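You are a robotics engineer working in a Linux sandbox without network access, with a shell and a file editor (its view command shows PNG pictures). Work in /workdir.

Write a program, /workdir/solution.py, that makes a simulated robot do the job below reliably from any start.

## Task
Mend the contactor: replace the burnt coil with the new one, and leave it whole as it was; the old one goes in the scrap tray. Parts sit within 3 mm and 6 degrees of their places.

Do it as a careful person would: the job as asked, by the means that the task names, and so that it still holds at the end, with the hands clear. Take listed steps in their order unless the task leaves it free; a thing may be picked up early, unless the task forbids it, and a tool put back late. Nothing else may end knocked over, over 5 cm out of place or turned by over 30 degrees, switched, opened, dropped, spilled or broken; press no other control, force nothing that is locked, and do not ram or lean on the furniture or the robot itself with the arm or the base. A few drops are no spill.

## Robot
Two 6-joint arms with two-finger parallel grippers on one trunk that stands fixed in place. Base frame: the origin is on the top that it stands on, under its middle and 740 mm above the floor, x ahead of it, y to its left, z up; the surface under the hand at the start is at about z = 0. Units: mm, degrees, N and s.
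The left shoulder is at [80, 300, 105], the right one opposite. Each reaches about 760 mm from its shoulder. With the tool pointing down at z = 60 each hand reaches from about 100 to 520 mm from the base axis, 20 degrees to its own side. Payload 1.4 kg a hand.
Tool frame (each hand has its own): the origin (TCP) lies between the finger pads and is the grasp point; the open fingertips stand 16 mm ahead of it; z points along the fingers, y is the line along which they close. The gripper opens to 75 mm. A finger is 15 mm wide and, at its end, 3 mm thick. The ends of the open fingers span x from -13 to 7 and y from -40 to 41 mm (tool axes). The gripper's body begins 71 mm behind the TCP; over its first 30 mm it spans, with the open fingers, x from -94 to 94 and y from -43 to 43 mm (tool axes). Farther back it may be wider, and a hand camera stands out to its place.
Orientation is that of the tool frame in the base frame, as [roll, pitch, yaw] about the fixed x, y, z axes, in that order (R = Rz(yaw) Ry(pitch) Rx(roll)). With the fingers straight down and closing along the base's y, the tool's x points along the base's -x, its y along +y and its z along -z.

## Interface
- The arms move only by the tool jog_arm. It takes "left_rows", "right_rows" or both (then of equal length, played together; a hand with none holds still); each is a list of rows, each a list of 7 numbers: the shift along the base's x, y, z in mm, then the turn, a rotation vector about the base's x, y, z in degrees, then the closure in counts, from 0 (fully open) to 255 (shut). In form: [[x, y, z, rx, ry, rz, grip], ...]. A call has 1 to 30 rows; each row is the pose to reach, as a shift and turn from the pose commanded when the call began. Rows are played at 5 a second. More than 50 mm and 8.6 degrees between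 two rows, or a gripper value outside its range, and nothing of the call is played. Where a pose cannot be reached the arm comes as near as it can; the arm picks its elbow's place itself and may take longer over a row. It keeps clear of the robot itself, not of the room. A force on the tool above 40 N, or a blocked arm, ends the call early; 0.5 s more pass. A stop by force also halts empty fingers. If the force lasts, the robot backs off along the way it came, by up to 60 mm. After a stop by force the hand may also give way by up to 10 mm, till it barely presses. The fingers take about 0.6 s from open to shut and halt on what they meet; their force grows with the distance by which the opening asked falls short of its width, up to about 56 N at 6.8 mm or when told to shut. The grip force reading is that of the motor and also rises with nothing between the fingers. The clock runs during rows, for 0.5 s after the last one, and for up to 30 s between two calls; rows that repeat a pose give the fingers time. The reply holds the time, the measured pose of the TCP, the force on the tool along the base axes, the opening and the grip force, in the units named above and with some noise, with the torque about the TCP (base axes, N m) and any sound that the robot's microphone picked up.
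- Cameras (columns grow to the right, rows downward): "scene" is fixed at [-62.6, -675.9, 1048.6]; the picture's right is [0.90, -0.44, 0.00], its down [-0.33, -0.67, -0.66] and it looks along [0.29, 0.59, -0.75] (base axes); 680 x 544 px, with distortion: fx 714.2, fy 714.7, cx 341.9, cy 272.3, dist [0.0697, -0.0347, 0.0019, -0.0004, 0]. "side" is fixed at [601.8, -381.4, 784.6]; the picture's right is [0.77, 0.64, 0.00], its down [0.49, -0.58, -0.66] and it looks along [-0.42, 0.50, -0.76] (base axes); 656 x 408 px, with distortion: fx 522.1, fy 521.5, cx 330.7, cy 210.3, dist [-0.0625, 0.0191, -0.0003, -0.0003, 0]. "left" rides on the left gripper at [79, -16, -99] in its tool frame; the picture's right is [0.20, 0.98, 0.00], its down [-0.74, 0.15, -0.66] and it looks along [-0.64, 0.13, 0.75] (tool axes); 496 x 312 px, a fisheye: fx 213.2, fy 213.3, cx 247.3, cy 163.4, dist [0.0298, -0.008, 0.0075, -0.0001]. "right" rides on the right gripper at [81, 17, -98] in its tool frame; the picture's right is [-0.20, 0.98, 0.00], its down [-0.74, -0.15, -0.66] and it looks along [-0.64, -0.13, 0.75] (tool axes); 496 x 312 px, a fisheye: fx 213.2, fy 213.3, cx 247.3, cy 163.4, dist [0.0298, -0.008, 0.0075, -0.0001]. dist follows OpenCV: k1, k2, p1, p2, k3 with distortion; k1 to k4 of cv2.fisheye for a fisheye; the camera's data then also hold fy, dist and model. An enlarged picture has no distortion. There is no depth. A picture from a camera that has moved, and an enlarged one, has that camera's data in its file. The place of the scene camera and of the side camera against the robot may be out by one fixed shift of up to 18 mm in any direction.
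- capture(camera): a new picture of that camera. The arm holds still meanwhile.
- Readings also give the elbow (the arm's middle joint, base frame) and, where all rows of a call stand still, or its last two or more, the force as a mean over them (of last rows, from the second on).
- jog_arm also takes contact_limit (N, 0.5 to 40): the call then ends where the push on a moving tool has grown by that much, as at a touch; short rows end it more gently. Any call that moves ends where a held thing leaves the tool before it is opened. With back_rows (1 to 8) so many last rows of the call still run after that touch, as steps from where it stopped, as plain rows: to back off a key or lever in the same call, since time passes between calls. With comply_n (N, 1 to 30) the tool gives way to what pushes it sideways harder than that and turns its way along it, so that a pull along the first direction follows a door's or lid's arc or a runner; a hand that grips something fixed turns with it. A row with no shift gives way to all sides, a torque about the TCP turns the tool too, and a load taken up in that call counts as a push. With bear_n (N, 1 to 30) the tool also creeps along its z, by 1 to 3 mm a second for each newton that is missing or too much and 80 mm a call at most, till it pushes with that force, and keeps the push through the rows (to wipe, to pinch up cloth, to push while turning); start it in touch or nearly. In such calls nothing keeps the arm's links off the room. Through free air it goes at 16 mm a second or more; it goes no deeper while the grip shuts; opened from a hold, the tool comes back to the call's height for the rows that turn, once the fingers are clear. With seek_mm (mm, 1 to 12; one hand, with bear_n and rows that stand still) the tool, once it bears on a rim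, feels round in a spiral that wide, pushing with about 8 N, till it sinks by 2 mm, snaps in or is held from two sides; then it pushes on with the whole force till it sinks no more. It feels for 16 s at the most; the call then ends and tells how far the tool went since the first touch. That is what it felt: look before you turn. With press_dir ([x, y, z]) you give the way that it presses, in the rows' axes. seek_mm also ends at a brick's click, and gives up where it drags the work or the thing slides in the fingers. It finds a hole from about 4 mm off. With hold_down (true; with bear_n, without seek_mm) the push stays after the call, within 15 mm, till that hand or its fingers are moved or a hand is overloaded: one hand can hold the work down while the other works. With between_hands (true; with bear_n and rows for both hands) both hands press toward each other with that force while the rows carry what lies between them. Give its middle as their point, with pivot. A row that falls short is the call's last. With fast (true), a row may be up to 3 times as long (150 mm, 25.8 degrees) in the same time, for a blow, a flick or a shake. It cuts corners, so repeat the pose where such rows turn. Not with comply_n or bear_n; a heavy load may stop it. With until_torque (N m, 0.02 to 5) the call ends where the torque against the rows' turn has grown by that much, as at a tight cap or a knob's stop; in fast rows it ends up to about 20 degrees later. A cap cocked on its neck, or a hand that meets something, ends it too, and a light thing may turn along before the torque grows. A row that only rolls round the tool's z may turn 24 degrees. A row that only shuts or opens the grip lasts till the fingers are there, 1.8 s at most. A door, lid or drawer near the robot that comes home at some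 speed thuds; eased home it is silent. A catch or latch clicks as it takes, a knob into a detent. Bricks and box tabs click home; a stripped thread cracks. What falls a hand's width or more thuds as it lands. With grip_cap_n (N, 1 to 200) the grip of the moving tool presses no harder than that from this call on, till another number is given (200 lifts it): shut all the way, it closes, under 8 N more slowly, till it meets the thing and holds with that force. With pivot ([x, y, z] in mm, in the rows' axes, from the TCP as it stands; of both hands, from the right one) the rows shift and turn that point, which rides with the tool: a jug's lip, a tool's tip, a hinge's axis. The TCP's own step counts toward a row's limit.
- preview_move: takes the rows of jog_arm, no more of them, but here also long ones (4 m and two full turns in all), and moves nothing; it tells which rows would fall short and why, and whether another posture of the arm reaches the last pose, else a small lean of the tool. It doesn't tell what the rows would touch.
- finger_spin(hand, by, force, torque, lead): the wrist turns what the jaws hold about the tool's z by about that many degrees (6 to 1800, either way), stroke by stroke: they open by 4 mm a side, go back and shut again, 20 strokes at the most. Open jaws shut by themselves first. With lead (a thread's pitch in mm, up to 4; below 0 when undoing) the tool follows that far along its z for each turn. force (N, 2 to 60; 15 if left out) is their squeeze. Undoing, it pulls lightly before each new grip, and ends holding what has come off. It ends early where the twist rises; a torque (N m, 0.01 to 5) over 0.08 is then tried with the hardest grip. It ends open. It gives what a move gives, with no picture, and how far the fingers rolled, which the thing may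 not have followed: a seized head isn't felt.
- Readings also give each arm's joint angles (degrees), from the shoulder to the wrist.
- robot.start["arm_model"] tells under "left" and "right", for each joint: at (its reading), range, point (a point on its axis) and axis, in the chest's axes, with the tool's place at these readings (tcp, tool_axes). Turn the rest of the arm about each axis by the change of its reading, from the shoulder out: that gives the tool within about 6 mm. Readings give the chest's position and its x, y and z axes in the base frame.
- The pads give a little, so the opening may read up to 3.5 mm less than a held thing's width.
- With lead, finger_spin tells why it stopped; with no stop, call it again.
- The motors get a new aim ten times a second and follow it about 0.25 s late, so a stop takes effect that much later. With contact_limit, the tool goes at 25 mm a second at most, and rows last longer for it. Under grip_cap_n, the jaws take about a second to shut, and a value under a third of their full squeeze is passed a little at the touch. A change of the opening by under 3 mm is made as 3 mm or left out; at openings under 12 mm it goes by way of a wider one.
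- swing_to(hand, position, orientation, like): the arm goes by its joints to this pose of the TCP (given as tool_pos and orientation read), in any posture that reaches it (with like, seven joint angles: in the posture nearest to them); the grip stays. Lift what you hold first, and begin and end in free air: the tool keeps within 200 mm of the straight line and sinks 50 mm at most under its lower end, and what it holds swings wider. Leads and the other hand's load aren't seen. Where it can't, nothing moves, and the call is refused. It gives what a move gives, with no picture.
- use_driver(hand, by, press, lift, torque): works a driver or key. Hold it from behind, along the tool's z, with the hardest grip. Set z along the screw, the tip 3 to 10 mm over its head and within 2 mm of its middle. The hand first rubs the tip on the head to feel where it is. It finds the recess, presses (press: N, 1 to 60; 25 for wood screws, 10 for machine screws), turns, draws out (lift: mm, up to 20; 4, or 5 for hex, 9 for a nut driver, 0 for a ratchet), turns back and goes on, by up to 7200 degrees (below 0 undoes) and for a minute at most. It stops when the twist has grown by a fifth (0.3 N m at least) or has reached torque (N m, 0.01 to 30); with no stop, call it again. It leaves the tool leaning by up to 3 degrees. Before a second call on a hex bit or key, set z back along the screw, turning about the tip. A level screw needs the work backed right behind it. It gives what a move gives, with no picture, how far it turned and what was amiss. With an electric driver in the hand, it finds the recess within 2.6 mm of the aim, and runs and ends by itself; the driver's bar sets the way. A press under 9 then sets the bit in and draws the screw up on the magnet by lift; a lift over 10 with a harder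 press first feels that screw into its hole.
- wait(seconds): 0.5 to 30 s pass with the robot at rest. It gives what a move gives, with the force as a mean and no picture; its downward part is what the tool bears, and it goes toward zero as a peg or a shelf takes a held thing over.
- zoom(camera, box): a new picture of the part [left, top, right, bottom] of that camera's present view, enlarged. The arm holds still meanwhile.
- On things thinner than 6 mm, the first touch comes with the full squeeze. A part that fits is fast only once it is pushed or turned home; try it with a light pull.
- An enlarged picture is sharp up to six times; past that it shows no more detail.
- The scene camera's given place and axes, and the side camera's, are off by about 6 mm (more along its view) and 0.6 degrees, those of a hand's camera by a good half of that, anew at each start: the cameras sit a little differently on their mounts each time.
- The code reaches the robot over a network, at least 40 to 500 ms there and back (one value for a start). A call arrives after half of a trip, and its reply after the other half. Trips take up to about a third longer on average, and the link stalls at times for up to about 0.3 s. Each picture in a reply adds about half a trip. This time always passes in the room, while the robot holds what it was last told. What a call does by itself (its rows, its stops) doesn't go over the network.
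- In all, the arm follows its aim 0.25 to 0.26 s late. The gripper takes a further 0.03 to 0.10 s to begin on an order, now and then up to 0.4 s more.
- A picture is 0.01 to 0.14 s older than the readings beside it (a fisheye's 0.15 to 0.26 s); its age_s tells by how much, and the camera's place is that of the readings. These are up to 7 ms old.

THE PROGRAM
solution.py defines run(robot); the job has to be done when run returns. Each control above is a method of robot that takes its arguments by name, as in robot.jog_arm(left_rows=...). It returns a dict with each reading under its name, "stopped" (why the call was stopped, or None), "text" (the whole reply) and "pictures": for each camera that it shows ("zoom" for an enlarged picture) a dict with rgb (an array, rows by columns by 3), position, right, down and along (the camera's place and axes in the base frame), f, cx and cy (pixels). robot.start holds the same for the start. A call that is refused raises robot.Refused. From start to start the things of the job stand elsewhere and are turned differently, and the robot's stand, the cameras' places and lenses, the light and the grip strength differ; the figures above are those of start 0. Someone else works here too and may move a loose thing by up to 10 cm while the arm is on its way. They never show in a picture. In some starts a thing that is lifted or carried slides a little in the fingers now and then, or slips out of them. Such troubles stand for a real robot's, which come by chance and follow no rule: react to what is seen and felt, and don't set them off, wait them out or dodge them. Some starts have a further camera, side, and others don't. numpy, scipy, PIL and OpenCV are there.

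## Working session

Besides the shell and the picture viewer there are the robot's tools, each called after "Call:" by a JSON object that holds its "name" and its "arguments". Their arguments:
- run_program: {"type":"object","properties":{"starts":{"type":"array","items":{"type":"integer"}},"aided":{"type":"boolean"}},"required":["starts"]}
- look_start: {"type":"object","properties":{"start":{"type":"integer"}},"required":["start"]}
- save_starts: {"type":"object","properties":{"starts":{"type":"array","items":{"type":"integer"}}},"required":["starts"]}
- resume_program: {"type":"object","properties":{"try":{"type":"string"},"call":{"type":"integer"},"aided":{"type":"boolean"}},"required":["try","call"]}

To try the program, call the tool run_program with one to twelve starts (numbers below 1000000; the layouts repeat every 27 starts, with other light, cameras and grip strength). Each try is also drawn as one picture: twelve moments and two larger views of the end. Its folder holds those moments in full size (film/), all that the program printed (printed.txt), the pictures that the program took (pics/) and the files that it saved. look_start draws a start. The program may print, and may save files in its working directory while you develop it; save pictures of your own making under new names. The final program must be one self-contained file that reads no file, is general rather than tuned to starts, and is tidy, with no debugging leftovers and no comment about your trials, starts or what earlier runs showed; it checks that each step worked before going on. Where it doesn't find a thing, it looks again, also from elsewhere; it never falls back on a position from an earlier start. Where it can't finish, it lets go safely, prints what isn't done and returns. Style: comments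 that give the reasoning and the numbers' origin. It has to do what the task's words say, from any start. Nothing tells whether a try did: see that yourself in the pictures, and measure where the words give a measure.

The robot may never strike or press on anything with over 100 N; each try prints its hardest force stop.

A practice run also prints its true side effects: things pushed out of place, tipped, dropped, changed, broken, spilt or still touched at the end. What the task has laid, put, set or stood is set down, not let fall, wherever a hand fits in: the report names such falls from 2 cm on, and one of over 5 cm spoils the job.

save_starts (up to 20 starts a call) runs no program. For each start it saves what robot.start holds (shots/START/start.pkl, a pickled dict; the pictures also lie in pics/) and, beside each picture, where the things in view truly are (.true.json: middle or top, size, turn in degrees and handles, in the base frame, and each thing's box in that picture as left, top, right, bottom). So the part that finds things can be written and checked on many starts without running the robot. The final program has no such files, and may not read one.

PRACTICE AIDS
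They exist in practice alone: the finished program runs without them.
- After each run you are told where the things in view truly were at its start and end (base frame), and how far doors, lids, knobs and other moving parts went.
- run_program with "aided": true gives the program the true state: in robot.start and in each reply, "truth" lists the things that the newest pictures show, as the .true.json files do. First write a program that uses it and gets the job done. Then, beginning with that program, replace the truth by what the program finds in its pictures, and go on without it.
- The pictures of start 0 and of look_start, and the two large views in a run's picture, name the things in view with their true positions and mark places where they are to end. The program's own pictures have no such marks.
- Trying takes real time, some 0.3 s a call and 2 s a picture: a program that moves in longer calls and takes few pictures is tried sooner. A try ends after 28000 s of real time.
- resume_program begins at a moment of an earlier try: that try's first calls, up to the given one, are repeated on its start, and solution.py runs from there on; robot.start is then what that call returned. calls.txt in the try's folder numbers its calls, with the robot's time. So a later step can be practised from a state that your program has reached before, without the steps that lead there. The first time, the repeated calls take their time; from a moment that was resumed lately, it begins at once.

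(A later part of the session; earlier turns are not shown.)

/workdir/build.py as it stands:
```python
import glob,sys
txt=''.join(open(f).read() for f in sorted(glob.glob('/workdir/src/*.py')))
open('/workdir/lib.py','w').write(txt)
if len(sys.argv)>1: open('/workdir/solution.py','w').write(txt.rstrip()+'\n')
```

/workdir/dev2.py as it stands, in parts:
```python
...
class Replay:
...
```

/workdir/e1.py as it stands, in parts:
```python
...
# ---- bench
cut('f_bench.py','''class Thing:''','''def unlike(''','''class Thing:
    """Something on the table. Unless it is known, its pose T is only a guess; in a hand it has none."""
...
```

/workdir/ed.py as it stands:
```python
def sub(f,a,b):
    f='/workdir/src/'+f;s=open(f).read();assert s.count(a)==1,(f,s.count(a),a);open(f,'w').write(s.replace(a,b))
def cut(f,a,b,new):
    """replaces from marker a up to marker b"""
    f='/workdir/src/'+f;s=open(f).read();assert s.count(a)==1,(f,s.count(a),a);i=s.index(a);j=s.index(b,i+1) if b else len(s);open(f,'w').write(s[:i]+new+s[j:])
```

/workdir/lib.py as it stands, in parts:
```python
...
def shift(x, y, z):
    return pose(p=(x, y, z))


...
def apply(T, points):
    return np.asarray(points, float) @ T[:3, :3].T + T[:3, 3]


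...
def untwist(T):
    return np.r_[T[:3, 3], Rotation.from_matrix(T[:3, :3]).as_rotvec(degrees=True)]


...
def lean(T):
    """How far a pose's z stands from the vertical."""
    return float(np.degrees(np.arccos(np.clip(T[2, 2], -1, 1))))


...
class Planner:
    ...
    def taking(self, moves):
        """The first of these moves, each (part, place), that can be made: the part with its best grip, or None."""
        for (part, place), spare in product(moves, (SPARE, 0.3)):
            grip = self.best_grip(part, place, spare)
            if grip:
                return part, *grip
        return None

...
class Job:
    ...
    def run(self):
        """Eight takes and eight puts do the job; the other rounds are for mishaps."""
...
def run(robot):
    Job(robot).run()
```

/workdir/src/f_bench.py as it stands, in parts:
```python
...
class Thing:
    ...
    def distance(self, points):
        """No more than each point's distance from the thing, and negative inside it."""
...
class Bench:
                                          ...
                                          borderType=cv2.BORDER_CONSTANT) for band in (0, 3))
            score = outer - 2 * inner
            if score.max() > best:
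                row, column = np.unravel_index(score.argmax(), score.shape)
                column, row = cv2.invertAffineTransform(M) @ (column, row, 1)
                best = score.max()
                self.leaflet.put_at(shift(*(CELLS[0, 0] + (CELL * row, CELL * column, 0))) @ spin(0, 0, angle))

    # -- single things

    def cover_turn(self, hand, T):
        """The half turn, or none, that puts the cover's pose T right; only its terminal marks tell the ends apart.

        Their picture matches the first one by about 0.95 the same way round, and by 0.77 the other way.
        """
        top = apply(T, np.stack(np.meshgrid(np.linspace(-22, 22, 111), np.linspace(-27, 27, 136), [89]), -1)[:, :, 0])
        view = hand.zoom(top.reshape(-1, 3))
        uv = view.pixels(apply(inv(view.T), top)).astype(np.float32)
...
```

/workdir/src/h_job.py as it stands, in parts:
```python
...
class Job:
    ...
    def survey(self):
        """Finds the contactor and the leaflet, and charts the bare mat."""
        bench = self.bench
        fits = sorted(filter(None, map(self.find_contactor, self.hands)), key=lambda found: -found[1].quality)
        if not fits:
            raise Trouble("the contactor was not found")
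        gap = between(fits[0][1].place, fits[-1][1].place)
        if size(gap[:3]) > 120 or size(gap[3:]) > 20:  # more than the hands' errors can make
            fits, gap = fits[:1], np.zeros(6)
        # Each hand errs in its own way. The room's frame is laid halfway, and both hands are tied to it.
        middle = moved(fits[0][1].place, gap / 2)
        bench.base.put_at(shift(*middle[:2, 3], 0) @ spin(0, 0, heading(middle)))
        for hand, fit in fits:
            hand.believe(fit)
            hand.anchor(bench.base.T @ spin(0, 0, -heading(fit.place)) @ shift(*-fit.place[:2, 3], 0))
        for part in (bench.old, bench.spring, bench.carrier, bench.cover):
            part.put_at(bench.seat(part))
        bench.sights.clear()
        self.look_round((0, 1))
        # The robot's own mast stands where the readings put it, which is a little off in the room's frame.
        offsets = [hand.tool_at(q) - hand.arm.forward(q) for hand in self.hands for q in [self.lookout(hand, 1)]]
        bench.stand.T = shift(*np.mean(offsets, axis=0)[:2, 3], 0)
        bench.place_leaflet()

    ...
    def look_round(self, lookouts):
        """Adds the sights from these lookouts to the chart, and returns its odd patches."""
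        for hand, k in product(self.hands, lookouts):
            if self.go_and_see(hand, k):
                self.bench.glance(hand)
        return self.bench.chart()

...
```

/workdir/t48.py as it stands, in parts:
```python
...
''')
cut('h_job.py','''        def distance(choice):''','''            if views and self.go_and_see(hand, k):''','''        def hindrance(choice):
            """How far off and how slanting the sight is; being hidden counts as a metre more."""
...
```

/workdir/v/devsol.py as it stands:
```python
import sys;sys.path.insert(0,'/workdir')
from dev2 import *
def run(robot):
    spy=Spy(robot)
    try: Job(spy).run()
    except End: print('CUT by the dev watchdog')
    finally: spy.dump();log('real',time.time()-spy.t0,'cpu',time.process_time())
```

View /workdir/runs/062_start1026/film.png

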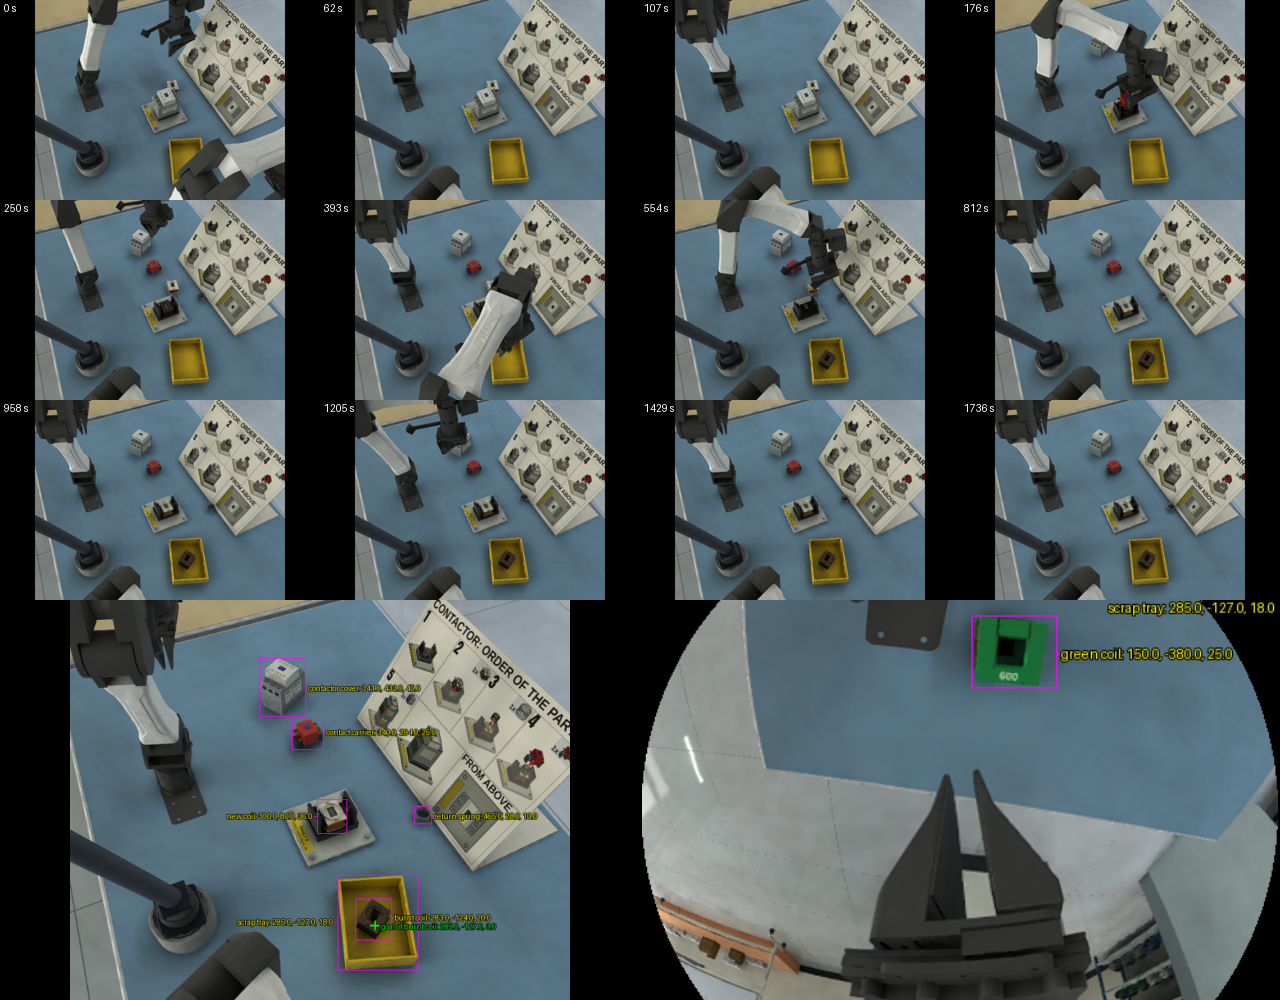

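```bash
cd /workdir && python3 - <<'E'
from ed import *
sub('f_bench.py','''    # -- single things
''','''    def shift_leaflet(self, part):
        """The leaflet has been given room to spare, but it cannot be where this part is seen to lie."""
        back, along = self.leaflet.T[:3, :2].T
        for gap, way in product(range(20), (back, along, -along)):
            if self.leaflet.distance(apply(part.T, part.skin) - gap * way).min() > 0:
                self.leaflet.T = shift(*gap * way) @ self.leaflet.T
                return

    # -- single things
''')
E
python3 build.py; cat > t120.py <<'E'
from dev2 import *
d=sys.argv[1];rb=Replay(d,int(sys.argv[2]));job=Job(rb)
try: job.run()
except End: pass
b=job.bench;p=b.spring;print(N[0],p.middle,lean(p.T),'depth',b.leaflet.distance(apply(p.T,p.skin)).min(),untwist(b.leaflet.T))
LOG[0]=sys.stdout
print(bool(job.planner.taking([(p,'seat')])))
b.shift_leaflet(p);print(untwist(b.leaflet.T))
print(bool(job.planner.taking([(p,'seat'),(p,'table')])))
E
time python3 t120.py runs/062_start1026 300
```

```text
Traceback (most recent call last):
  File "/workdir/t120.py", line 5, in <module>
    b=job.bench;p=b.spring;print(N[0],p.middle,lean(p.T),'depth',b.leaflet.distance(apply(p.T,p.skin)).min(),untwist(b.leaflet.T))
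                                      ^^^^^^^^
  File "/workdir/lib.py", line 1008, in middle
    return apply(self.T, self.shape.middle)
  File "/workdir/lib.py", line 48, in apply
    return np.asarray(points, float) @ T[:3, :3].T + T[:3, 3]
                                       ~^^^^^^^^
TypeError: 'NoneType' object is not subscriptable

real	0m25.982s
user	0m43.009s
sys	0m0.390s
```

```bash
cd /workdir && sed -i '1a sys.path.insert(0,"v");import drill2;drill2.hook(None)' t120.py && time python3 t120.py runs/062_start1026 300
```

```text
DRILL drop [475.  82.   8.]
300 [467.85  82.51   9.48] 0.5150633043752139 depth -4.922033926249938 [578.83  93.74   0.     0.     0.     2.  ]
[300] None
False
[584.82  93.95   0.     0.     0.     2.  ]
[300]   taking left spring q=[ 33.  33.  87.  44. 115.  54.] grasp=[ -6.  -2.  20.   4. -30.  15.] w=30 (30, 35, 38)
True
real	1m47.709s
user	3m7.797s
sys	0m0.384s
```

```bash
cd /workdir && python3 - <<'E'
from ed import *
sub('h_job.py','''        bench.sights.clear()
        self.look_round((0, 1))
        crowded =''','''        bench.sights.clear()
        self.look_round((0, 1))
        bench.shift_leaflet(part)
        crowded =''')
E
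python3 build.py; cp v/drill2.py solution.py; for s in 1003 1009 1015 1021; do echo == $s; grep -E '^\[[0-9]+\] (!! TROUBLE|  shoving|> way_round)' runs/062_start$s/log.txt | cut -c1-130; done
```

```text
== 1003
== 1009
[318] > way_round spring seat t=661.6
[344]   shoving left q=[ 16.  13. 120.   7.  87. -36.] at [477. 205.  25.] rise 25 by [ -0. -67.   0.]
[356] > way_round spring seat t=751.2
[383]   shoving left q=[ 31.  20. 113.  12. 128.  68.] at [488. 141.  31.] rise 20 by [ -0. -67.   0.]
== 1015
[347] > way_round spring seat t=805.4
[370]   shoving right q=[ 61.  48.  70.  27. 131.  68.] at [423. 159.  23.] rise 25 by [ -0. -67.   0.]
== 1021
[283] > way_round spring seat t=552.5
[333] > way_round spring seat t=641.9
[390] > way_round spring seat t=755.5
[411]   shoving right q=[ 28.  19. 111.  17.  97. -27.] at [ 463. -129.   33.] rise 20 by [ 0. 67.  0.]
[421] > way_round spring seat t=826.1
[474] > way_round spring seat t=924.9
[504]   shoving left q=[ 45.  43.  70.  45. 111.  99.] at [466. -71.  33.] rise 20 by [ 0. 67.  0.]
```

Call:
{"name": "run_program", "arguments": {"starts": [1026,1021,1009,1012,1018,1023]}}

```text
start 1026: the program ran to its end; ended at 834 s after 440 calls; force stops 0; side effects: none; picture: runs/063_start1026/film.png
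truly, at the start (base frame, mm): new coil middle [371.0, 173.0, 16.0], turned 78.0 degrees; contactor cover middle [300.0, 80.0, 69.0], turned -90.0 degrees; scrap tray top [285.0, -127.0, 3.0], turned -109.0 degrees; scrap tray middle [285.0, -127.0, 18.0], turned -109.0 degrees; leaflet middle [567.0, 107.0, 133.0], turned -88.0 degrees; green coil middle [150.0, -380.0, 25.0], turned 9.0 degrees
truly, at the end (base frame, mm): new coil middle [301.0, 81.0, 36.0], turned 90.0 degrees; contact carrier middle [300.0, 80.0, 79.0], turned -90.0 degrees; contactor cover middle [300.0, 80.0, 69.0], turned -90.0 degrees; burnt coil middle [284.0, -123.0, 20.0], turned -149.0 degrees; scrap tray top [285.0, -127.0, 3.0], turned -109.0 degrees; green coil middle [150.0, -380.0, 25.0], turned 9.0 degrees; scrap tray middle [285.0, -127.0, 18.0], turned -109.0 degrees
DRILL drop [473.  86.   6.]
The contactor is mended, and the burnt coil is in the scrap tray.

start 1021: the program ran to its end; ended at 907 s after 477 calls; force stops 0; side effects: none; picture: runs/063_start1021/film.png
truly, at the start (base frame, mm): new coil middle [241.0, 107.0, 16.0], turned 104.0 degrees; contactor cover middle [300.0, -70.0, 69.0], turned -90.0 degrees; scrap tray top [409.0, -377.0, 3.0], turned -84.0 degrees; scrap tray middle [409.0, -377.0, 18.0], turned -84.0 degrees; leaflet middle [572.0, -55.0, 133.0], turned -94.0 degrees; green coil middle [150.0, -530.0, 25.0], turned 9.0 degrees
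truly, at the end (base frame, mm): new coil middle [300.0, -69.0, 36.0], turned 90.0 degrees; return spring middle [300.0, -69.0, 58.0], turned -95.0 degrees; contact carrier middle [299.0, -70.0, 79.0], turned -90.0 degrees; contactor cover middle [300.0, -70.0, 69.0], turned -89.0 degrees; burnt coil middle [408.0, -377.0, 20.0], turned -91.0 degrees; scrap tray top [409.0, -377.0, 3.0], turned -84.0 degrees; green coil middle [150.0, -530.0, 25.0], turned 9.0 degrees; scrap tray middle [409.0, -377.0, 18.0], turned -84.0 degrees
DRILL drop [ 473. -125.    6.]
The contactor is mended, and the burnt coil is in the scrap tray.

start 1009: the program ran to its end; ended at 1604 s after 790 calls; force stops 0; side effects: none; picture: runs/063_start1009/film.png
truly, at the start (base frame, mm): new coil middle [200.0, 164.0, 16.0], turned 39.0 degrees; contactor cover middle [350.0, 130.0, 69.0], turned -90.0 degrees; scrap tray top [312.0, -106.0, 3.0], turned -123.0 degrees; green coil middle [200.0, -330.0, 25.0], turned 9.0 degrees; scrap tray middle [312.0, -106.0, 18.0], turned -123.0 degrees; leaflet middle [598.0, 149.0, 133.0], turned -84.0 degrees
truly, at the end (base frame, mm): new coil middle [351.0, 130.0, 36.0], turned -90.0 degrees; return spring middle [351.0, 130.0, 58.0], turned -93.0 degrees; contact carrier middle [350.0, 130.0, 79.0], turned -90.0 degrees; contactor cover middle [350.0, 130.0, 69.0], turned -90.0 degrees; burnt coil middle [311.0, -103.0, 20.0], turned -151.0 degrees; scrap tray top [312.0, -106.0, 3.0], turned -123.0 degrees; green coil middle [200.0, -330.0, 25.0], turned 9.0 degrees; scrap tray middle [312.0, -106.0, 18.0], turned -123.0 degrees
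DRILL drop [492. 170.   6.]
The contactor is mended, and the burnt coil is in the scrap tray.

start 1012: the program ran to its end; ended at 1452 s after 622 calls; force stops 0; side effects: none; picture: runs/063_start1012/film.png
truly, at the start (base frame, mm): new coil middle [437.0, 80.0, 16.0], turned 6.0 degrees; contactor cover middle [350.0, 80.0, 69.0], turned -90.0 degrees; scrap tray top [298.0, -142.0, 3.0], turned -67.0 degrees; scrap tray middle [298.0, -142.0, 18.0], turned -67.0 degrees; green coil middle [200.0, -380.0, 25.0], turned 9.0 degrees; leaflet middle [615.0, 168.0, 133.0], turned -91.0 degrees
truly, at the end (base frame, mm): new coil middle [351.0, 81.0, 36.0], turned -90.0 degrees; return spring middle [351.0, 80.0, 58.0], turned -83.0 degrees; contact carrier middle [350.0, 80.0, 79.0], turned -90.0 degrees; contactor cover middle [350.0, 80.0, 69.0], turned -90.0 degrees; scrap tray top [298.0, -142.0, 3.0], turned -67.0 degrees; green coil middle [200.0, -380.0, 25.0], turned 9.0 degrees; scrap tray middle [298.0, -142.0, 18.0], turned -67.0 degrees
DRILL drop [520. 147.   9.]
The contactor is mended, and the burnt coil is in the scrap tray.

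start 1018: the program ran to its end; ended at 954 s after 477 calls; force stops 0; side effects: none; picture: runs/063_start1018/film.png
truly, at the start (base frame, mm): new coil middle [221.0, 170.0, 16.0], turned -17.0 degrees; contactor cover middle [300.0, 80.0, 69.0], turned -90.0 degrees; scrap tray top [339.0, -93.0, 3.0], turned -74.0 degrees; scrap tray middle [339.0, -93.0, 18.0], turned -74.0 degrees; leaflet middle [526.0, 46.0, 133.0], turned -91.0 degrees
truly, at the end (base frame, mm): new coil middle [301.0, 79.0, 36.0], turned -90.0 degrees; return spring middle [301.0, 80.0, 58.0], turned -88.0 degrees; contact carrier middle [300.0, 80.0, 79.0], turned -89.0 degrees; contactor cover middle [300.0, 80.0, 69.0], turned -90.0 degrees; burnt coil middle [337.0, -90.0, 20.0], turned -147.0 degrees; scrap tray top [339.0, -93.0, 3.0], turned -74.0 degrees; green coil middle [150.0, -380.0, 25.0], turned 9.0 degrees
DRILL drop [437. 106.   5.]
The contactor is mended, and the burnt coil is in the scrap tray.

start 1023: the program ran to its end; ended at 1465 s after 575 calls; force stops 0; side effects: none; picture: runs/063_start1023/film.png
truly, at the start (base frame, mm): new coil middle [454.0, -63.0, 16.0], turned 157.0 degrees; contactor cover middle [350.0, -70.0, 69.0], turned -90.0 degrees; scrap tray top [413.0, -218.0, 3.0], turned -95.0 degrees; scrap tray middle [413.0, -218.0, 18.0], turned -95.0 degrees; green coil middle [200.0, -530.0, 25.0], turned 9.0 degrees; leaflet middle [627.0, -64.0, 133.0], turned -90.0 degrees
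truly, at the end (base frame, mm): new coil middle [351.0, -70.0, 36.0], turned 90.0 degrees; return spring middle [351.0, -70.0, 58.0], turned -130.0 degrees; contactor cover middle [350.0, -70.0, 69.0], turned -90.0 degrees; burnt coil middle [412.0, -217.0, 20.0], turned -93.0 degrees; scrap tray top [413.0, -218.0, 3.0], turned -95.0 degrees; green coil middle [200.0, -530.0, 25.0], turned 9.0 degrees; scrap tray middle [413.0, -218.0, 18.0], turned -95.0 degrees
DRILL drop [517.  81.  14.]
The contactor is mended, and the burnt coil is in the scrap tray.
```

```bash
cd /workdir && cp v/final49.py solution.py; awk 'NR>=300{printf "%s:%s%s ", $1, int($2), substr($4,1,1)}' runs/050_start1012/calls.txt; echo; cat sm.py; python3 sm.py 063 | cut -c1-220 | head -60
```

```text
300:616j 301:618j 302:618z 303:620j 304:623j 305:623z 306:625j 307:625z 308:628j 309:628z 310:630j 311:632j 312:634j 313:636j 314:636z 315:645j 316:647j 317:647z 318:651j 319:651z 320:651c 321:653j 322:654j 323:655j 324:657j 325:658j 326:659j 327:660j 328:661j 329:665j 330:666z 331:672j 332:674j 333:674z 334:676j 335:679j 336:679z 337:681j 338:683j 339:685j 340:685z 341:687j 342:689j 343:690j 344:692j 345:692z 346:700j 347:703j 348:703z 349:707j 350:707z 351:708z 352:709z 353:712j 354:713j 355:715j 356:717j 357:719j 358:719z 359:721j 360:721z 361:723j 362:723z 363:726j 364:727j 365:727z 366:729j 367:730j 368:731j 369:733j 370:734j 371:735j 372:737j 373:738j 374:739j 375:740j 376:741j 377:742z 378:743j 379:746j 380:746z 381:750j 382:752j 383:752z 384:753z 385:754j 386:758j 387:758z 388:761j 389:763j 390:765j 391:765z 392:770j 393:770z 394:774j 395:774z 396:776j 397:778j 398:779j 399:780z 400:780z 401:785j 402:786j 403:787z 404:789j 405:789z 406:790j 407:792j 408:793j 409:796j 410:797j 411:798j 412:799j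 413:801j 414:802j 415:803j 416:803z 417:805j 418:806j 419:807j 420:808j 421:810j 422:814j 423:814z 424:821j 
"""summary of the latest runs: python3 sm.py first [last]"""
import sys,glob,re,os
a=int(sys.argv[1]);b=int(sys.argv[2]) if len(sys.argv)>2 else 10**6
for d in sorted(glob.glob('/workdir/runs/*'),key=lambda d:int(os.path.basename(d).split('_')[0])):
    n=int(os.path.basename(d).split('_')[0])
    if not a<=n<=b or not os.path.exists(d+'/log.txt'): continue
    L=open(d+'/log.txt').read().split('\n');part='';out=[];last=None
    for l in L:
        m=re.search(r'> take (.*) t=',l)
        if m: part=m.group(1)
        if '!!' in l and 'TROUBLE' in l or 'REFUSED' in l or 'thud' in l:
            t=re.sub(r'; the commanded.*|!! (TROUBLE in )?|stopped in row \d+ \(\w+ hand\): ','',l)[:90]+f' <{part}>'
            if t.split(']',1)[1]!=last: out.append(t)
            last=t.split(']',1)[1]
    hands=''.join(m.group(1) for l in L for m in [re.search(r'taking (\w)',l)] if m)
    print(os.path.basename(d),hands,'snap' if any('snap' in l for l in L) else '-');[print('   ',o) for o in out[:6]]
063_start1021 rrrrrllrrr snap
063_start1023 rrrrrllrr snap
063_start1012 llllllllll snap
    [104] carry: the held thing left the tool <carrier table>
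    [330] shove: no hand can get at the spring <spring table>
063_start1018 lllllrlll snap
    [65] straight: the held thing left the tool <cover table>
063_start1009 llllrlllllll snap
    [531] jog_arm the held thing left the tool <cover seat>
    [531] carry: the held thing left the tool <cover seat>
063_start1026 llllllll snap
```

```bash
cd /workdir && python3 build.py x && cp solution.py v/final64.py && cp v/devsol.py solution.py
```

```text
(no output)
```

Call:
{"name": "run_program", "arguments": {"starts": [2000,2001,2002,2003,2004,2005,2006,2007,2008,2009,2010,2011]}}

```text
start 2000: the program ran to its end; ended at 722 s after 343 calls; force stops 0; side effects: none; picture: runs/064_start2000/film.png
truly, at the start (base frame, mm): new coil middle [449.0, 88.0, 16.0], turned 144.0 degrees; contactor cover middle [350.0, 80.0, 69.0], turned -90.0 degrees; scrap tray top [263.0, -184.0, 3.0], turned -90.0 degrees; scrap tray middle [263.0, -184.0, 18.0], turned -90.0 degrees; green coil middle [200.0, -380.0, 25.0], turned 9.0 degrees; leaflet middle [603.0, 7.0, 133.0], turned -90.0 degrees
truly, at the end (base frame, mm): new coil middle [351.0, 79.0, 36.0], turned 90.0 degrees; return spring middle [351.0, 80.0, 58.0], turned -93.0 degrees; contactor cover middle [350.0, 80.0, 69.0], turned -91.0 degrees; burnt coil middle [263.0, -182.0, 20.0], turned 180.0 degrees; scrap tray top [263.0, -184.0, 3.0], turned -90.0 degrees; green coil middle [200.0, -380.0, 25.0], turned 9.0 degrees; scrap tray middle [263.0, -184.0, 18.0], turned -90.0 degrees
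The contactor is mended, and the burnt coil is in the scrap tray.

start 2001: the program ran to its end; ended at 938 s after 463 calls; force stops 0; side effects: none; picture: runs/064_start2001/film.png
truly, at the start (base frame, mm): new coil middle [272.0, 251.0, 16.0], turned 92.0 degrees; contactor cover middle [300.0, -20.0, 69.0], turned -90.0 degrees; scrap tray top [250.0, -314.0, 3.0], turned -107.0 degrees; scrap tray middle [250.0, -314.0, 18.0], turned -107.0 degrees; leaflet middle [551.0, 82.0, 133.0], turned -88.0 degrees; green coil middle [150.0, -480.0, 25.0], turned 9.0 degrees
truly, at the end (base frame, mm): new coil middle [299.0, -21.0, 36.0], turned 90.0 degrees; return spring middle [298.0, -20.0, 58.0], turned -170.0 degrees; contact carrier middle [299.0, -20.0, 79.0], turned -90.0 degrees; contactor cover middle [300.0, -20.0, 69.0], turned -90.0 degrees; burnt coil middle [244.0, -315.0, 20.0], turned -3.0 degrees; scrap tray top [251.0, -315.0, 3.0], turned -108.0 degrees; green coil middle [150.0, -480.0, 25.0], turned 9.0 degrees; scrap tray middle [251.0, -315.0, 18.0], turned -108.0 degrees
The contactor is mended, and the burnt coil is in the scrap tray.

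start 2002: the program ran to its end; ended at 1170 s after 583 calls; force stops 0; side effects: none; picture: runs/064_start2002/film.png
truly, at the start (base frame, mm): new coil middle [250.0, 79.0, 16.0], turned -160.0 degrees; contactor cover middle [300.0, -70.0, 69.0], turned -90.0 degrees; scrap tray top [468.0, -320.0, 3.0], turned -100.0 degrees; scrap tray middle [468.0, -320.0, 18.0], turned -100.0 degrees; leaflet middle [504.0, 12.0, 133.0], turned -99.0 degrees; green coil middle [150.0, -530.0, 25.0], turned 9.0 degrees
truly, at the end (base frame, mm): new coil middle [301.0, -69.0, 36.0], turned 90.0 degrees; contactor cover middle [300.0, -70.0, 69.0], turned -90.0 degrees; burnt coil middle [465.0, -320.0, 20.0], turned -92.0 degrees; scrap tray top [468.0, -320.0, 3.0], turned -100.0 degrees; green coil middle [150.0, -530.0, 25.0], turned 9.0 degrees; scrap tray middle [468.0, -320.0, 18.0], turned -100.0 degrees
The contactor is mended, and the burnt coil is in the scrap tray.

start 2003: the program ran to its end; ended at 836 s after 460 calls; force stops 0; side effects: none; picture: runs/064_start2003/film.png
truly, at the start (base frame, mm): new coil middle [454.0, -113.0, 16.0], turned 166.0 degrees; contactor cover middle [350.0, 30.0, 69.0], turned -90.0 degrees; scrap tray top [273.0, -230.0, 3.0], turned -124.0 degrees; scrap tray middle [273.0, -230.0, 18.0], turned -124.0 degrees; green coil middle [200.0, -430.0, 25.0], turned 9.0 degrees; leaflet middle [620.0, 111.0, 133.0], turned -92.0 degrees
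truly, at the end (base frame, mm): new coil middle [351.0, 31.0, 36.0], turned 90.0 degrees; return spring middle [351.0, 31.0, 58.0], turned -91.0 degrees; contactor cover middle [350.0, 30.0, 69.0], turned -90.0 degrees; burnt coil middle [272.0, -230.0, 20.0], turned -152.0 degrees; scrap tray top [273.0, -230.0, 3.0], turned -124.0 degrees; green coil middle [200.0, -430.0, 25.0], turned 9.0 degrees; scrap tray middle [273.0, -230.0, 18.0], turned -124.0 degrees
The contactor is mended, and the burnt coil is in the scrap tray.

start 2004: the program ran to its end; ended at 758 s after 405 calls; force stops 0; side effects: none; picture: runs/064_start2004/film.png
truly, at the start (base frame, mm): new coil middle [397.0, 81.0, 16.0], turned 137.0 degrees; contactor cover middle [350.0, -20.0, 69.0], turned -90.0 degrees; scrap tray top [464.0, -309.0, 3.0], turned -48.0 degrees; scrap tray middle [464.0, -309.0, 18.0], turned -48.0 degrees; green coil middle [200.0, -480.0, 25.0], turned 9.0 degrees; leaflet middle [622.0, 51.0, 133.0], turned -89.0 degrees
truly, at the end (base frame, mm): new coil middle [351.0, -19.0, 36.0], turned 90.0 degrees; return spring middle [350.0, -20.0, 58.0], turned -59.0 degrees; contact carrier middle [349.0, -21.0, 79.0], turned -90.0 degrees; contactor cover middle [350.0, -20.0, 69.0], turned -90.0 degrees; burnt coil middle [463.0, -308.0, 20.0], turned -87.0 degrees; scrap tray top [464.0, -309.0, 3.0], turned -48.0 degrees; green coil middle [200.0, -480.0, 25.0], turned 9.0 degrees; scrap tray middle [464.0, -309.0, 18.0], turned -48.0 degrees
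The contactor is mended, and the burnt coil is in the scrap tray.

start 2005: the program ran to its end; ended at 586 s after 339 calls; force stops 0; side effects: none; picture: runs/064_start2005/film.png
truly, at the start (base frame, mm): new coil middle [330.0, 143.0, 16.0], turned -21.0 degrees; contactor cover middle [350.0, 30.0, 69.0], turned -90.0 degrees; scrap tray top [377.0, -206.0, 3.0], turned -105.0 degrees; scrap tray middle [377.0, -206.0, 18.0], turned -105.0 degrees; green coil middle [200.0, -430.0, 25.0], turned 9.0 degrees; leaflet middle [598.0, 86.0, 133.0], turned -94.0 degrees
truly, at the end (base frame, mm): new coil middle [351.0, 29.0, 36.0], turned -90.0 degrees; return spring middle [351.0, 29.0, 58.0], turned -95.0 degrees; contactor cover middle [350.0, 30.0, 69.0], turned -91.0 degrees; burnt coil middle [376.0, -206.0, 20.0], turned -59.0 degrees; scrap tray top [377.0, -206.0, 3.0], turned -105.0 degrees; green coil middle [200.0, -430.0, 25.0], turned 9.0 degrees; scrap tray middle [377.0, -206.0, 18.0], turned -105.0 degrees
The contactor is mended, and the burnt coil is in the scrap tray.

start 2006: the program ran to its end; ended at 588 s after 334 calls; force stops 0; side effects: none; picture: runs/064_start2006/film.png
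truly, at the start (base frame, mm): new coil middle [215.0, 145.0, 16.0], turned 87.0 degrees; contactor cover middle [250.0, 30.0, 69.0], turned -90.0 degrees; scrap tray top [346.0, -267.0, 3.0], turned -77.0 degrees; scrap tray middle [346.0, -267.0, 18.0], turned -77.0 degrees; leaflet middle [486.0, 91.0, 133.0], turned -86.0 degrees; green coil middle [100.0, -430.0, 25.0], turned 9.0 degrees
truly, at the end (base frame, mm): new coil middle [251.0, 29.0, 36.0], turned 90.0 degrees; return spring middle [251.0, 29.0, 58.0], turned -93.0 degrees; contactor cover middle [250.0, 30.0, 69.0], turned -90.0 degrees; burnt coil middle [346.0, -266.0, 20.0], turned -92.0 degrees; scrap tray top [346.0, -267.0, 3.0], turned -77.0 degrees; green coil middle [100.0, -430.0, 25.0], turned 9.0 degrees; scrap tray middle [346.0, -267.0, 18.0], turned -77.0 degrees
The contactor is mended, and the burnt coil is in the scrap tray.

start 2007: the program ran to its end; ended at 839 s after 407 calls; force stops 0; side effects: none; picture: runs/064_start2007/film.png
truly, at the start (base frame, mm): new coil middle [206.0, 229.0, 16.0], turned 37.0 degrees; contactor cover middle [250.0, -20.0, 69.0], turned -90.0 degrees; scrap tray top [304.0, -253.0, 3.0], turned -83.0 degrees; scrap tray middle [304.0, -253.0, 18.0], turned -83.0 degrees; leaflet middle [516.0, 13.0, 133.0], turned -87.0 degrees; green coil middle [100.0, -480.0, 25.0], turned 9.0 degrees
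truly, at the end (base frame, mm): new coil middle [251.0, -20.0, 36.0], turned 90.0 degrees; contactor cover middle [250.0, -20.0, 69.0], turned -90.0 degrees; burnt coil middle [302.0, -253.0, 20.0], turned -92.0 degrees; scrap tray top [304.0, -253.0, 3.0], turned -83.0 degrees; green coil middle [100.0, -480.0, 25.0], turned 9.0 degrees; scrap tray middle [304.0, -253.0, 18.0], turned -83.0 degrees
The contactor is mended, and the burnt coil is in the scrap tray.

start 2008: the program ran to its end; ended at 863 s after 431 calls; force stops 0; side effects: none; picture: runs/064_start2008/film.png
truly, at the start (base frame, mm): new coil middle [200.0, 164.0, 16.0], turned 39.0 degrees; contactor cover middle [350.0, 130.0, 69.0], turned -90.0 degrees; scrap tray top [312.0, -106.0, 3.0], turned -123.0 degrees; green coil middle [200.0, -330.0, 25.0], turned 9.0 degrees; scrap tray middle [312.0, -106.0, 18.0], turned -123.0 degrees; leaflet middle [598.0, 149.0, 133.0], turned -84.0 degrees
truly, at the end (base frame, mm): new coil middle [351.0, 129.0, 36.0], turned -90.0 degrees; return spring middle [351.0, 130.0, 58.0], turned -92.0 degrees; contactor cover middle [350.0, 130.0, 69.0], turned -90.0 degrees; burnt coil middle [314.0, -101.0, 20.0], turned -151.0 degrees; scrap tray top [312.0, -106.0, 3.0], turned -123.0 degrees; green coil middle [200.0, -330.0, 25.0], turned 9.0 degrees; scrap tray middle [312.0, -106.0, 18.0], turned -123.0 degrees
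The contactor is mended, and the burnt coil is in the scrap tray.

start 2009: the program ran to its end; ended at 589 s after 355 calls; force stops 0; side effects: none; picture: runs/064_start2009/film.png
truly, at the start (base frame, mm): new coil middle [270.0, 220.0, 16.0], turned 146.0 degrees; contactor cover middle [300.0, -20.0, 69.0], turned -90.0 degrees; scrap tray top [358.0, -297.0, 3.0], turned -118.0 degrees; scrap tray middle [358.0, -297.0, 18.0], turned -118.0 degrees; leaflet middle [563.0, 49.0, 133.0], turned -95.0 degrees; green coil middle [150.0, -480.0, 25.0], turned 9.0 degrees
truly, at the end (base frame, mm): new coil middle [301.0, -19.0, 36.0], turned 90.0 degrees; return spring middle [301.0, -20.0, 58.0], turned -92.0 degrees; contact carrier middle [299.0, -21.0, 79.0], turned -90.0 degrees; contactor cover middle [300.0, -20.0, 69.0], turned -90.0 degrees; burnt coil middle [357.0, -296.0, 20.0], turned -90.0 degrees; scrap tray top [358.0, -297.0, 3.0], turned -118.0 degrees; green coil middle [150.0, -480.0, 25.0], turned 9.0 degrees; scrap tray middle [358.0, -297.0, 18.0], turned -118.0 degrees
The contactor is mended, and the burnt coil is in the scrap tray.

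start 2010: the program ran to its end; ended at 759 s after 381 calls; force stops 0; side effects: none; picture: runs/064_start2010/film.png
truly, at the start (base frame, mm): new coil middle [324.0, 111.0, 16.0], turned 159.0 degrees; contactor cover middle [300.0, -20.0, 69.0], turned -90.0 degrees; scrap tray top [243.0, -325.0, 3.0], turned -105.0 degrees; scrap tray middle [243.0, -325.0, 18.0], turned -105.0 degrees; leaflet middle [541.0, -9.0, 133.0], turned -92.0 degrees; green coil middle [150.0, -480.0, 25.0], turned 9.0 degrees
truly, at the end (base frame, mm): new coil middle [301.0, -19.0, 36.0], turned 90.0 degrees; contact carrier middle [299.0, -20.0, 79.0], turned -90.0 degrees; contactor cover middle [300.0, -20.0, 69.0], turned -90.0 degrees; burnt coil middle [243.0, -323.0, 20.0], turned 2.0 degrees; scrap tray top [243.0, -325.0, 3.0], turned -105.0 degrees; green coil middle [150.0, -480.0, 25.0], turned 9.0 degrees; scrap tray middle [243.0, -325.0, 18.0], turned -105.0 degrees
The contactor is mended, and the burnt coil is in the scrap tray.

start 2011: the program ran to its end; ended at 629 s after 385 calls; force stops 0; side effects: none; picture: runs/064_start2011/film.png
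truly, at the start (base frame, mm): new coil middle [437.0, 80.0, 16.0], turned 6.0 degrees; contactor cover middle [350.0, 80.0, 69.0], turned -90.0 degrees; scrap tray top [298.0, -142.0, 3.0], turned -67.0 degrees; scrap tray middle [298.0, -142.0, 18.0], turned -67.0 degrees; green coil middle [200.0, -380.0, 25.0], turned 9.0 degrees; leaflet middle [615.0, 168.0, 133.0], turned -91.0 degrees
truly, at the end (base frame, mm): new coil middle [351.0, 79.0, 36.0], turned -90.0 degrees; contactor cover middle [350.0, 80.0, 69.0], turned -90.0 degrees; burnt coil middle [296.0, -142.0, 20.0], turned -149.0 degrees; scrap tray top [298.0, -142.0, 3.0], turned -67.0 degrees; green coil middle [200.0, -380.0, 25.0], turned 9.0 degrees; scrap tray middle [298.0, -142.0, 18.0], turned -67.0 degrees
The contactor is mended, and the burnt coil is in the scrap tray.
```

```bash
cd /workdir && python3 sm.py 064 | cut -c1-200; for s in 2002 2001; do echo == $s; grep -E '^\[[0-9]+\] (> (take|put|find|way|shove)|!!)' runs/064_start$s/log.txt | sed -e 's/ t=.*//' | cut -c1-60 | tr '\n' ';'; done
```

```text
064_start2002 rrrrrrrrrrr snap
064_start2000 llllllll snap
064_start2008 lllllrlll snap
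    [65] straight: the held thing left the tool <cover table>
064_start2003 llllrrllrll snap
    [178] carry: the held thing left the tool <new coil seat>
064_start2010 rlrrrrrlr snap
064_start2011 llllllrlll snap
    [160] steer: the work is not seen <burnt coil tray>
064_start2004 rrrrllrrr snap
    [287] tip_in: the spring has slid over the ring <spring seat>
064_start2009 lrrrrrrl snap
064_start2001 rlrrrlllllr snap
    [296] tip_in: the spring has slid over the ring <spring seat>
    [331] nudge: something is in the hand's way <spring seat>
064_start2007 lrrrllllrrl snap
    [205] carry: the held thing left the tool <new coil seat>
064_start2006 lllrrlll snap
064_start2005 lllrrlll snap
== 2002
[31] > find scrap tray;[41] > find new coil;[47] > take cover table;[63] !! jog_arm None ['heard: pop'];[65] > put right table;[82] > take carrier table;[95] > put right table;[111] > take spring table;[123] > put right table;[140] > take burnt coil tray;[150] > put right tray;[166] > take new coil seat;[183] > put right seat;[205] > take spring seat;[217] > put right seat;[233] > take carrier seat;[236] > find carrier;[404] > take carrier seat;[422] > put right seat;[441] > take carrier seat;[458] > put right seat;[475] > find carrier;[477] > take carrier seat;[505] > put right seat;[529] > take cover seat;[542] > put right seat;[578] !! jog_arm None ['heard: snap'];== 2001
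[31] > find scrap tray;[42] > find new coil;[48] > take cover table;[69] !! jog_arm None ['heard: pop'];[71] > put right table;[87] > take carrier table;[107] > put left table;[123] > take spring table;[138] > put right table;[154] > take burnt coil tray;[165] > put right tray;[183] > take burnt coil tray;[197] > put right tray;[212] > take new coil seat;[224] > put left seat;[249] > take spring seat;[252] > find spring;[254] > take spring seat;[268] > put left seat;[296] !! TROUBLE in tip_in: the spring has slid over the rin;[298] > put left seat;[331] !! TROUBLE in nudge: something is in the hand's way;[333] > put left table;[348] > take spring seat;[358] > put left seat;[381] > take carrier seat;[391] > put left seat;[421] > take cover seat;[437] > put right seat;[458] !! jog_arm None ['heard: snap'];
```

```bash
cd /workdir && awk -F'[][]' '$2>=233 && $2<=262' runs/064_start2002/log.txt | grep -v -E 'route' | cut -c1-120 | awk '/fit CARRIER/{split($4,a,"=");if(a[2]<0.6)next}1' | head -50; echo ...; awk -F'[][]' '$2>=396 && $2<=406' runs/064_start2002/log.txt | cut -c1-140| awk '/fit CARRIER/{split($4,a,"=");if(a[2]<0.6)next}1' | tail -22; grep leaving runs/064_start2002/log.txt | cut -c1-110
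```

```text
[233]     fit BASE q=0.96 n=1371 f=466 d=[ 0.8 -0.1 -0.   0.  -0.  -0.1]
[233]     fit SPRING q=0.95 n=520 f=466 d=[-1.1  0.1 -2.6  0.  -1.  -0.1]
[233]     fit SPRING q=0.88 n=508 f=466 d=[-0.8  0.6 -2.3 -0.3 -1.  -1. ]
[233]     fit SPRING q=0.92 n=485 f=466 d=[ 0.2  0.7 -2.5 -1.1 -1.1 -0.9]
[233]     fit SPRING q=0.96 n=503 f=466 d=[ 0.8  0.1 -2.7 -1.8 -0.8 -0.9]
[233]     fit SPRING q=0.84 n=492 f=466 d=[ 1.1 -0.9 -2.9 -2.4 -0.6 -1.2]
[233]     fit SPRING q=0.67 n=521 f=466 d=[ 0.5 -0.8 -2.1 -2.1  1.3 -1.1]
[233]     fit SPRING q=0.61 n=527 f=466 d=[ 0.3 -0.6 -1.1  0.3  1.9  0.3]
[233]     fit SPRING q=0.59 n=551 f=466 d=[ 0.6 -0.7  0.   1.3  0.9  0.1]
[233]     fit SPRING q=0.50 n=583 f=466 d=[ 0.8 -1.2  1.1  1.5 -0.2 -0.6]
[233]     fit SPRING q=0.50 n=589 f=466 d=[ 0.3 -1.7  1.7  0.5 -0.5 -0.9]
[233]     fit SPRING q=0.87 n=539 f=466 d=[-0.3 -2.  -2.2  0.4 -1.3  1.7]
[233]     fit SPRING q=0.91 n=537 f=466 d=[-1.2 -1.2 -2.2 -0.2 -0.8  0.3]
[233]   in seat new coil True [ 0.1  0.1  0.3  0.6 -0.5 -0.5]
[233]   in seat spring True [ 0.2  0.7 -0.2 -0.3 -0.8  0. ]
[233] > take carrier seat t=447.2
[233]   taking right carrier q=[ -3.   7. 118.  57.  88.  -4.] grasp=[-4.  0. 37.  0. -0.  0.] w=40 (45, 15, 60)
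[236] > find carrier t=455.1
[236] > pick_out right carrier   t=455.1
[237]     fit CARRIER q=0.66 n=207 f=306 d=[-12.2  -8.8   7.7  -0.6   7.8  -6.7]
[240] > pick_out right carrier    t=466.5
[241]     fit CARRIER q=0.66 n=532 f=314 d=[-1.2 -3.7  1.5  0.2  0.1  0.7]
[241]     fit CARRIER q=0.65 n=532 f=314 d=[  5.8   3.8   2.2  -0.2 -11.5   0.7]
[241]     fit CARRIER q=0.66 n=532 f=314 d=[-1.   3.8  3.8 -0.1  8.5  0.7]
[241]     fit CARRIER q=0.65 n=532 f=314 d=[ 13.8  -3.7   2.5   0.  -19.9   0.7]
[241]     fit CARRIER q=0.66 n=532 f=314 d=[-9.1 -3.8  3.3  0.2 20.   0.7]
[241]     fit CARRIER q=0.67 n=534 f=314 d=[  0.4 -12.1  -0.7 -36.3   0.    0.8]
[241]     fit CARRIER q=0.67 n=534 f=314 d=[-5.8 11.9 -0.2 36.2 10.6  4.3]
[241]     fit CARRIER q=0.66 n=532 f=314 d=[ 13.6   3.7   2.9  -0.3 -31.5   0.7]
[242]     fit CARRIER q=0.64 n=502 f=864 d=[-2.8  3.7 -1.1  0.  -0.2 -1. ]
[242]     fit CARRIER q=0.65 n=502 f=864 d=[-0.   0.1 -0.   0.  -0.  -0. ]
[245]     fit BASE q=0.88 n=1368 f=609 d=[-0.7  0.3 -0.2 -0.1  0.3 -0. ]
[248]     fit BASE q=0.96 n=1279 f=641 d=[-1.1  1.2 -0.4  0.1  0.2 -0. ]
[252]     fit BASE q=0.89 n=1309 f=626 d=[-0.7 -0.5 -1.7 -0.2  0.1  0.1]
[255]     fit BASE q=0.92 n=1492 f=781 d=[ 0.1 -0.   1.  -0.  -0.1 -0. ]
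[257] > pick_out right carrier    t=509.9
[260]     fit BASE q=0.97 n=1438 f=756 d=[ 0.2 -0.9  0.6  0.1 -0.   0.1]
[260] > pick_out right carrier    t=516.0
[262]     fit BASE q=0.97 n=1436 f=754 d=[ 0.1  0.  -0.1  0.   0.   0. ]
[262] > pick_out right carrier    t=516.0
...
[396] > pick_out right carrier    t=818.3
[397]   route right n=21 top=166
[399]     fit BASE q=0.87 n=1307 f=627 d=[-0.6 -0.3 -1.3 -0.1  0.1  0.1]
[399] > pick_out right carrier    t=825.7
[400]   route right n=23 top=203
[402]     fit BASE q=0.95 n=1443 f=754 d=[ 0.6 -0.4  1.1  0.1 -0.1  0. ]
[402] > pick_out right carrier    t=832.5
[403]     fit CARRIER q=0.72 n=489 f=663 d=[ 2.4 -2.6 -1.1 -0.  -0.3  1.5]
[403]     fit CARRIER q=0.72 n=489 f=663 d=[  2.8   2.6  -1.1  -0.1 -11.1   1.5]
[403]     fit CARRIER q=0.72 n=489 f=663 d=[-2.7  2.6 -0.6  0.1  8.9  1.5]
[403]     fit CARRIER q=0.72 n=489 f=663 d=[-6.7 -2.6 -0.4  0.2 19.7  1.5]
[403]     fit CARRIER q=0.72 n=489 f=663 d=[  5.9  -2.6  -0.   -0.3 -20.3   1.5]
[403]     fit CARRIER q=0.72 n=489 f=663 d=[-17.9   2.6   4.5   0.4  28.9   1.4]
[403]     fit CARRIER q=0.72 n=489 f=663 d=[ 10.1   2.6   0.3  -0.4 -31.1   1.4]
[404]     fit CARRIER q=0.65 n=479 f=1115 d=[ 0.8 -0.6  0.1 -0.2 -0.1  0. ]
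[404]     fit CARRIER q=0.65 n=479 f=1115 d=[ 0. -0.  0.  0.  0. -0.]
[404]   in seat new coil True [ 0.1  0.1  0.3  0.6 -0.5 -0.5]
[404]   in seat spring True [ 0.2  0.7 -0.2 -0.3 -0.8  0. ]
[404] > take carrier seat t=832.5
[404]   taking right carrier q=[  24.    7.  123.   50.   91. -110.] grasp=[  0.   6.  17. -73.  73.  67.] w=62 (55, 45, 70)
[404]   route right n=38 top=200
[65]   leaving table [ 334. -500.    0.    0.    0.  -30.] q=[-37.   6. 114.  41.  87.  -9.] hold=[ -6.    0.2
[95]   leaving table [ 310. -308.    0.    0.    0.    0.] q=[ -3.   7. 118.  56.  88.  -5.] hold=[-3.5 -0.  3
[123]   leaving table [334.  52.   0.   0.   0.  30.] q=[ 50.  37.  79.  51.  85. -13.] hold=[ -5.1  -3.   22.
[150]   leaving tray [ 480. -312.    4.    0.    0.    0.] q=[-3. 24. 97. 39. 88. -5.] hold=[ -6.4   0.   25.2
[183]   leaving seat [ 301.  -66.   20.   -0.   -0. -178.] q=[ 44.  10. 112.  45. 102.  39.] hold=[  4.7  -0. 
[217]   leaving seat [301. -66.  48.   0.   0.   2.] q=[ 42.  11. 105.  51.  86.  -8.] hold=[ -3.2  -3.3  21.1
[422]   leaving table [ 331. -357.   20.    8.  123.  123.] q=[-22.   7. 122.  55.  83.  74.] hold=[  0.1   8.
[458]   leaving table [258.  98.   2.   7.  12. 120.] q=[ 69.  21. 112.  14. 115.  27.] hold=[ -0.1   8.1  14.
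[505]   leaving seat [301. -66.  54.   0.   0.   2.] q=[ 44.   8. 103.  56. 101.  39.] hold=[ -4.2  -0.2  35. 
[542]   leaving seat [301. -66.  24.   0.   0.   2.] q=[ 45.   8. 105.  54. 101.  38.] hold=[ -5.6   0.1  60.6
```

```bash
cd /workdir && cat t97.py; awk -F'[][]' '$2>=278 && $2<=300' runs/064_start2004/log.txt | grep -v -E 'route|fit SPRING' | cut -c1-150 | head -40
```

```text
import sys,glob,os,cv2,numpy as np
from dv import mont
d=sys.argv[1];a,b=float(sys.argv[2]),float(sys.argv[3]);step=int(sys.argv[4]) if len(sys.argv)>4 else 1
T={int(l.split()[0]):float(l.split()[1]) for l in open(d+'/calls.txt') if l[0].isdigit()}
ims=[]
for f in sorted(glob.glob(d+'/pics/*.png'),key=lambda f:int(os.path.basename(f).split('_')[0])):
    n=int(os.path.basename(f).split('_')[0])
    if n in T and a<=T[n]<=b:
        im=cv2.imread(f);s=260/max(im.shape[:2]);im=cv2.resize(im,None,fx=s,fy=s,interpolation=cv2.INTER_AREA)
        o=np.zeros((260,260,3),np.uint8);o[:im.shape[0],:im.shape[1]]=im;cv2.putText(o,f'{n} {T[n]:.0f}s',(4,16),0,.55,(0,0,255),2);ims.append(o)
print(len(ims));mont(ims[::step][:30],'v/a.png',6)
[278]     fit BASE q=0.90 n=1245 f=461 d=[-0.9 -0.8 -0.6 -0.1  0.1 -0.2]
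[278]     gap 1.78 1.26
[278] > tip_in right  t=563.5
[278] > steer right spring    t=563.5
[279]     fit BASE q=0.91 n=1252 f=461 d=[ 0. -0.  0.  0. -0. -0.]
[279]     gap 4.20 19.42
[280]   straight r to [340.  -26.6  76.4] short [-1.9 -0.4 -0.7  0.   0.4  0.2] F [0.9 1.1 0.4] w 29.0
[281]   nudge z 76.4 short [ 0.4  0.6 -0.2  0.1 -0.2  0.1] F [-1.  -0.1 -0.4] fr [-0.7 -0.9  0.6  0.3]
[282]     fit BASE q=0.97 n=1232 f=431 d=[-1.3 -0.4 -0.9 -0.   0.1  0.1]
[282]     gap 0.55 1.80
[284]   lower 3.0 held=False z 53.4 F [0.2 0.3 1. ]
[285]   bear [ 2.7  1.4 -1. ] z 74.1 lean 7.0 F [ 0.9  0.1 -1. ] M [0.01, 0.03, 0.02]
[287] !! TROUBLE in tip_in: the spring has slid over the ring
[287] > recover  t=578.6
[289]   rise to 94.0 got 95.1 slack 28.9
[289]   in seat new coil True [-0.2  0.1 -0.1  0.   0.4 -0.2]
[289] > put right seat t=581.8
[289]   lacking 0
[289]   leaving seat [343. -25.  48.   0.   0.  27.] q=[ 44.  24.  86.  54.  85. -15.] hold=[ -3.6  -1.9  20.6   3.8 -14.4  30.4]
[290]   carry True
[290] > insert right   t=585.5
[290] > steer right spring    t=585.5
[291]     fit BASE q=0.87 n=1343 f=468 d=[ 0.3  2.6  0.8  0.3 -0.2  0.1]
[291]     gap 2.29 0.31
[291] > tip_in right  t=585.5
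[291] > steer right spring    t=585.5
[292]     fit BASE q=0.89 n=1337 f=468 d=[ 0.  0. -0.  0. -0. -0.]
[292]     gap 0.39 18.49
[293]   straight r to [341.5 -27.7  75.9] short [-0.2 -1.7 -0.9 -0.4  0.2 -0.2] F [1.8 2.4 0.3] w 29.0
[294]   nudge z 75.9 short [-0.2 -0.8  0.4  0.1  0.4 -0.2] F [2.5 0.9 0.7] fr [-0.8 -0.7  0.6  0.2]
[295]     fit BASE q=0.92 n=1371 f=438 d=[-1.1 -0.2 -0.3 -0.   0.1  0.1]
[295]     gap 1.98 -0.01
[296]   nudge z 75.8 short [ 0.5  0.3 -0.1  1.   0.1  0.3] F [-0.2 -0.7 -0.1] fr [-0.8 -0.7  0.6  0.2]
[297]     fit BASE q=0.92 n=1352 f=436 d=[-0.2  0.1 -0.4 -0.  -0.   0. ]
[297]     gap 0.76 0.41
[299]   lower 3.0 held=False z 51.6 F [-1.3 -2.4 -1.7]
[300]   bear [ 1.6  2.5 -1. ] z 72.1 lean 9.3 F [-2.3 -2.5 -1.3] M [0.0, -0.03, 0.07]
```

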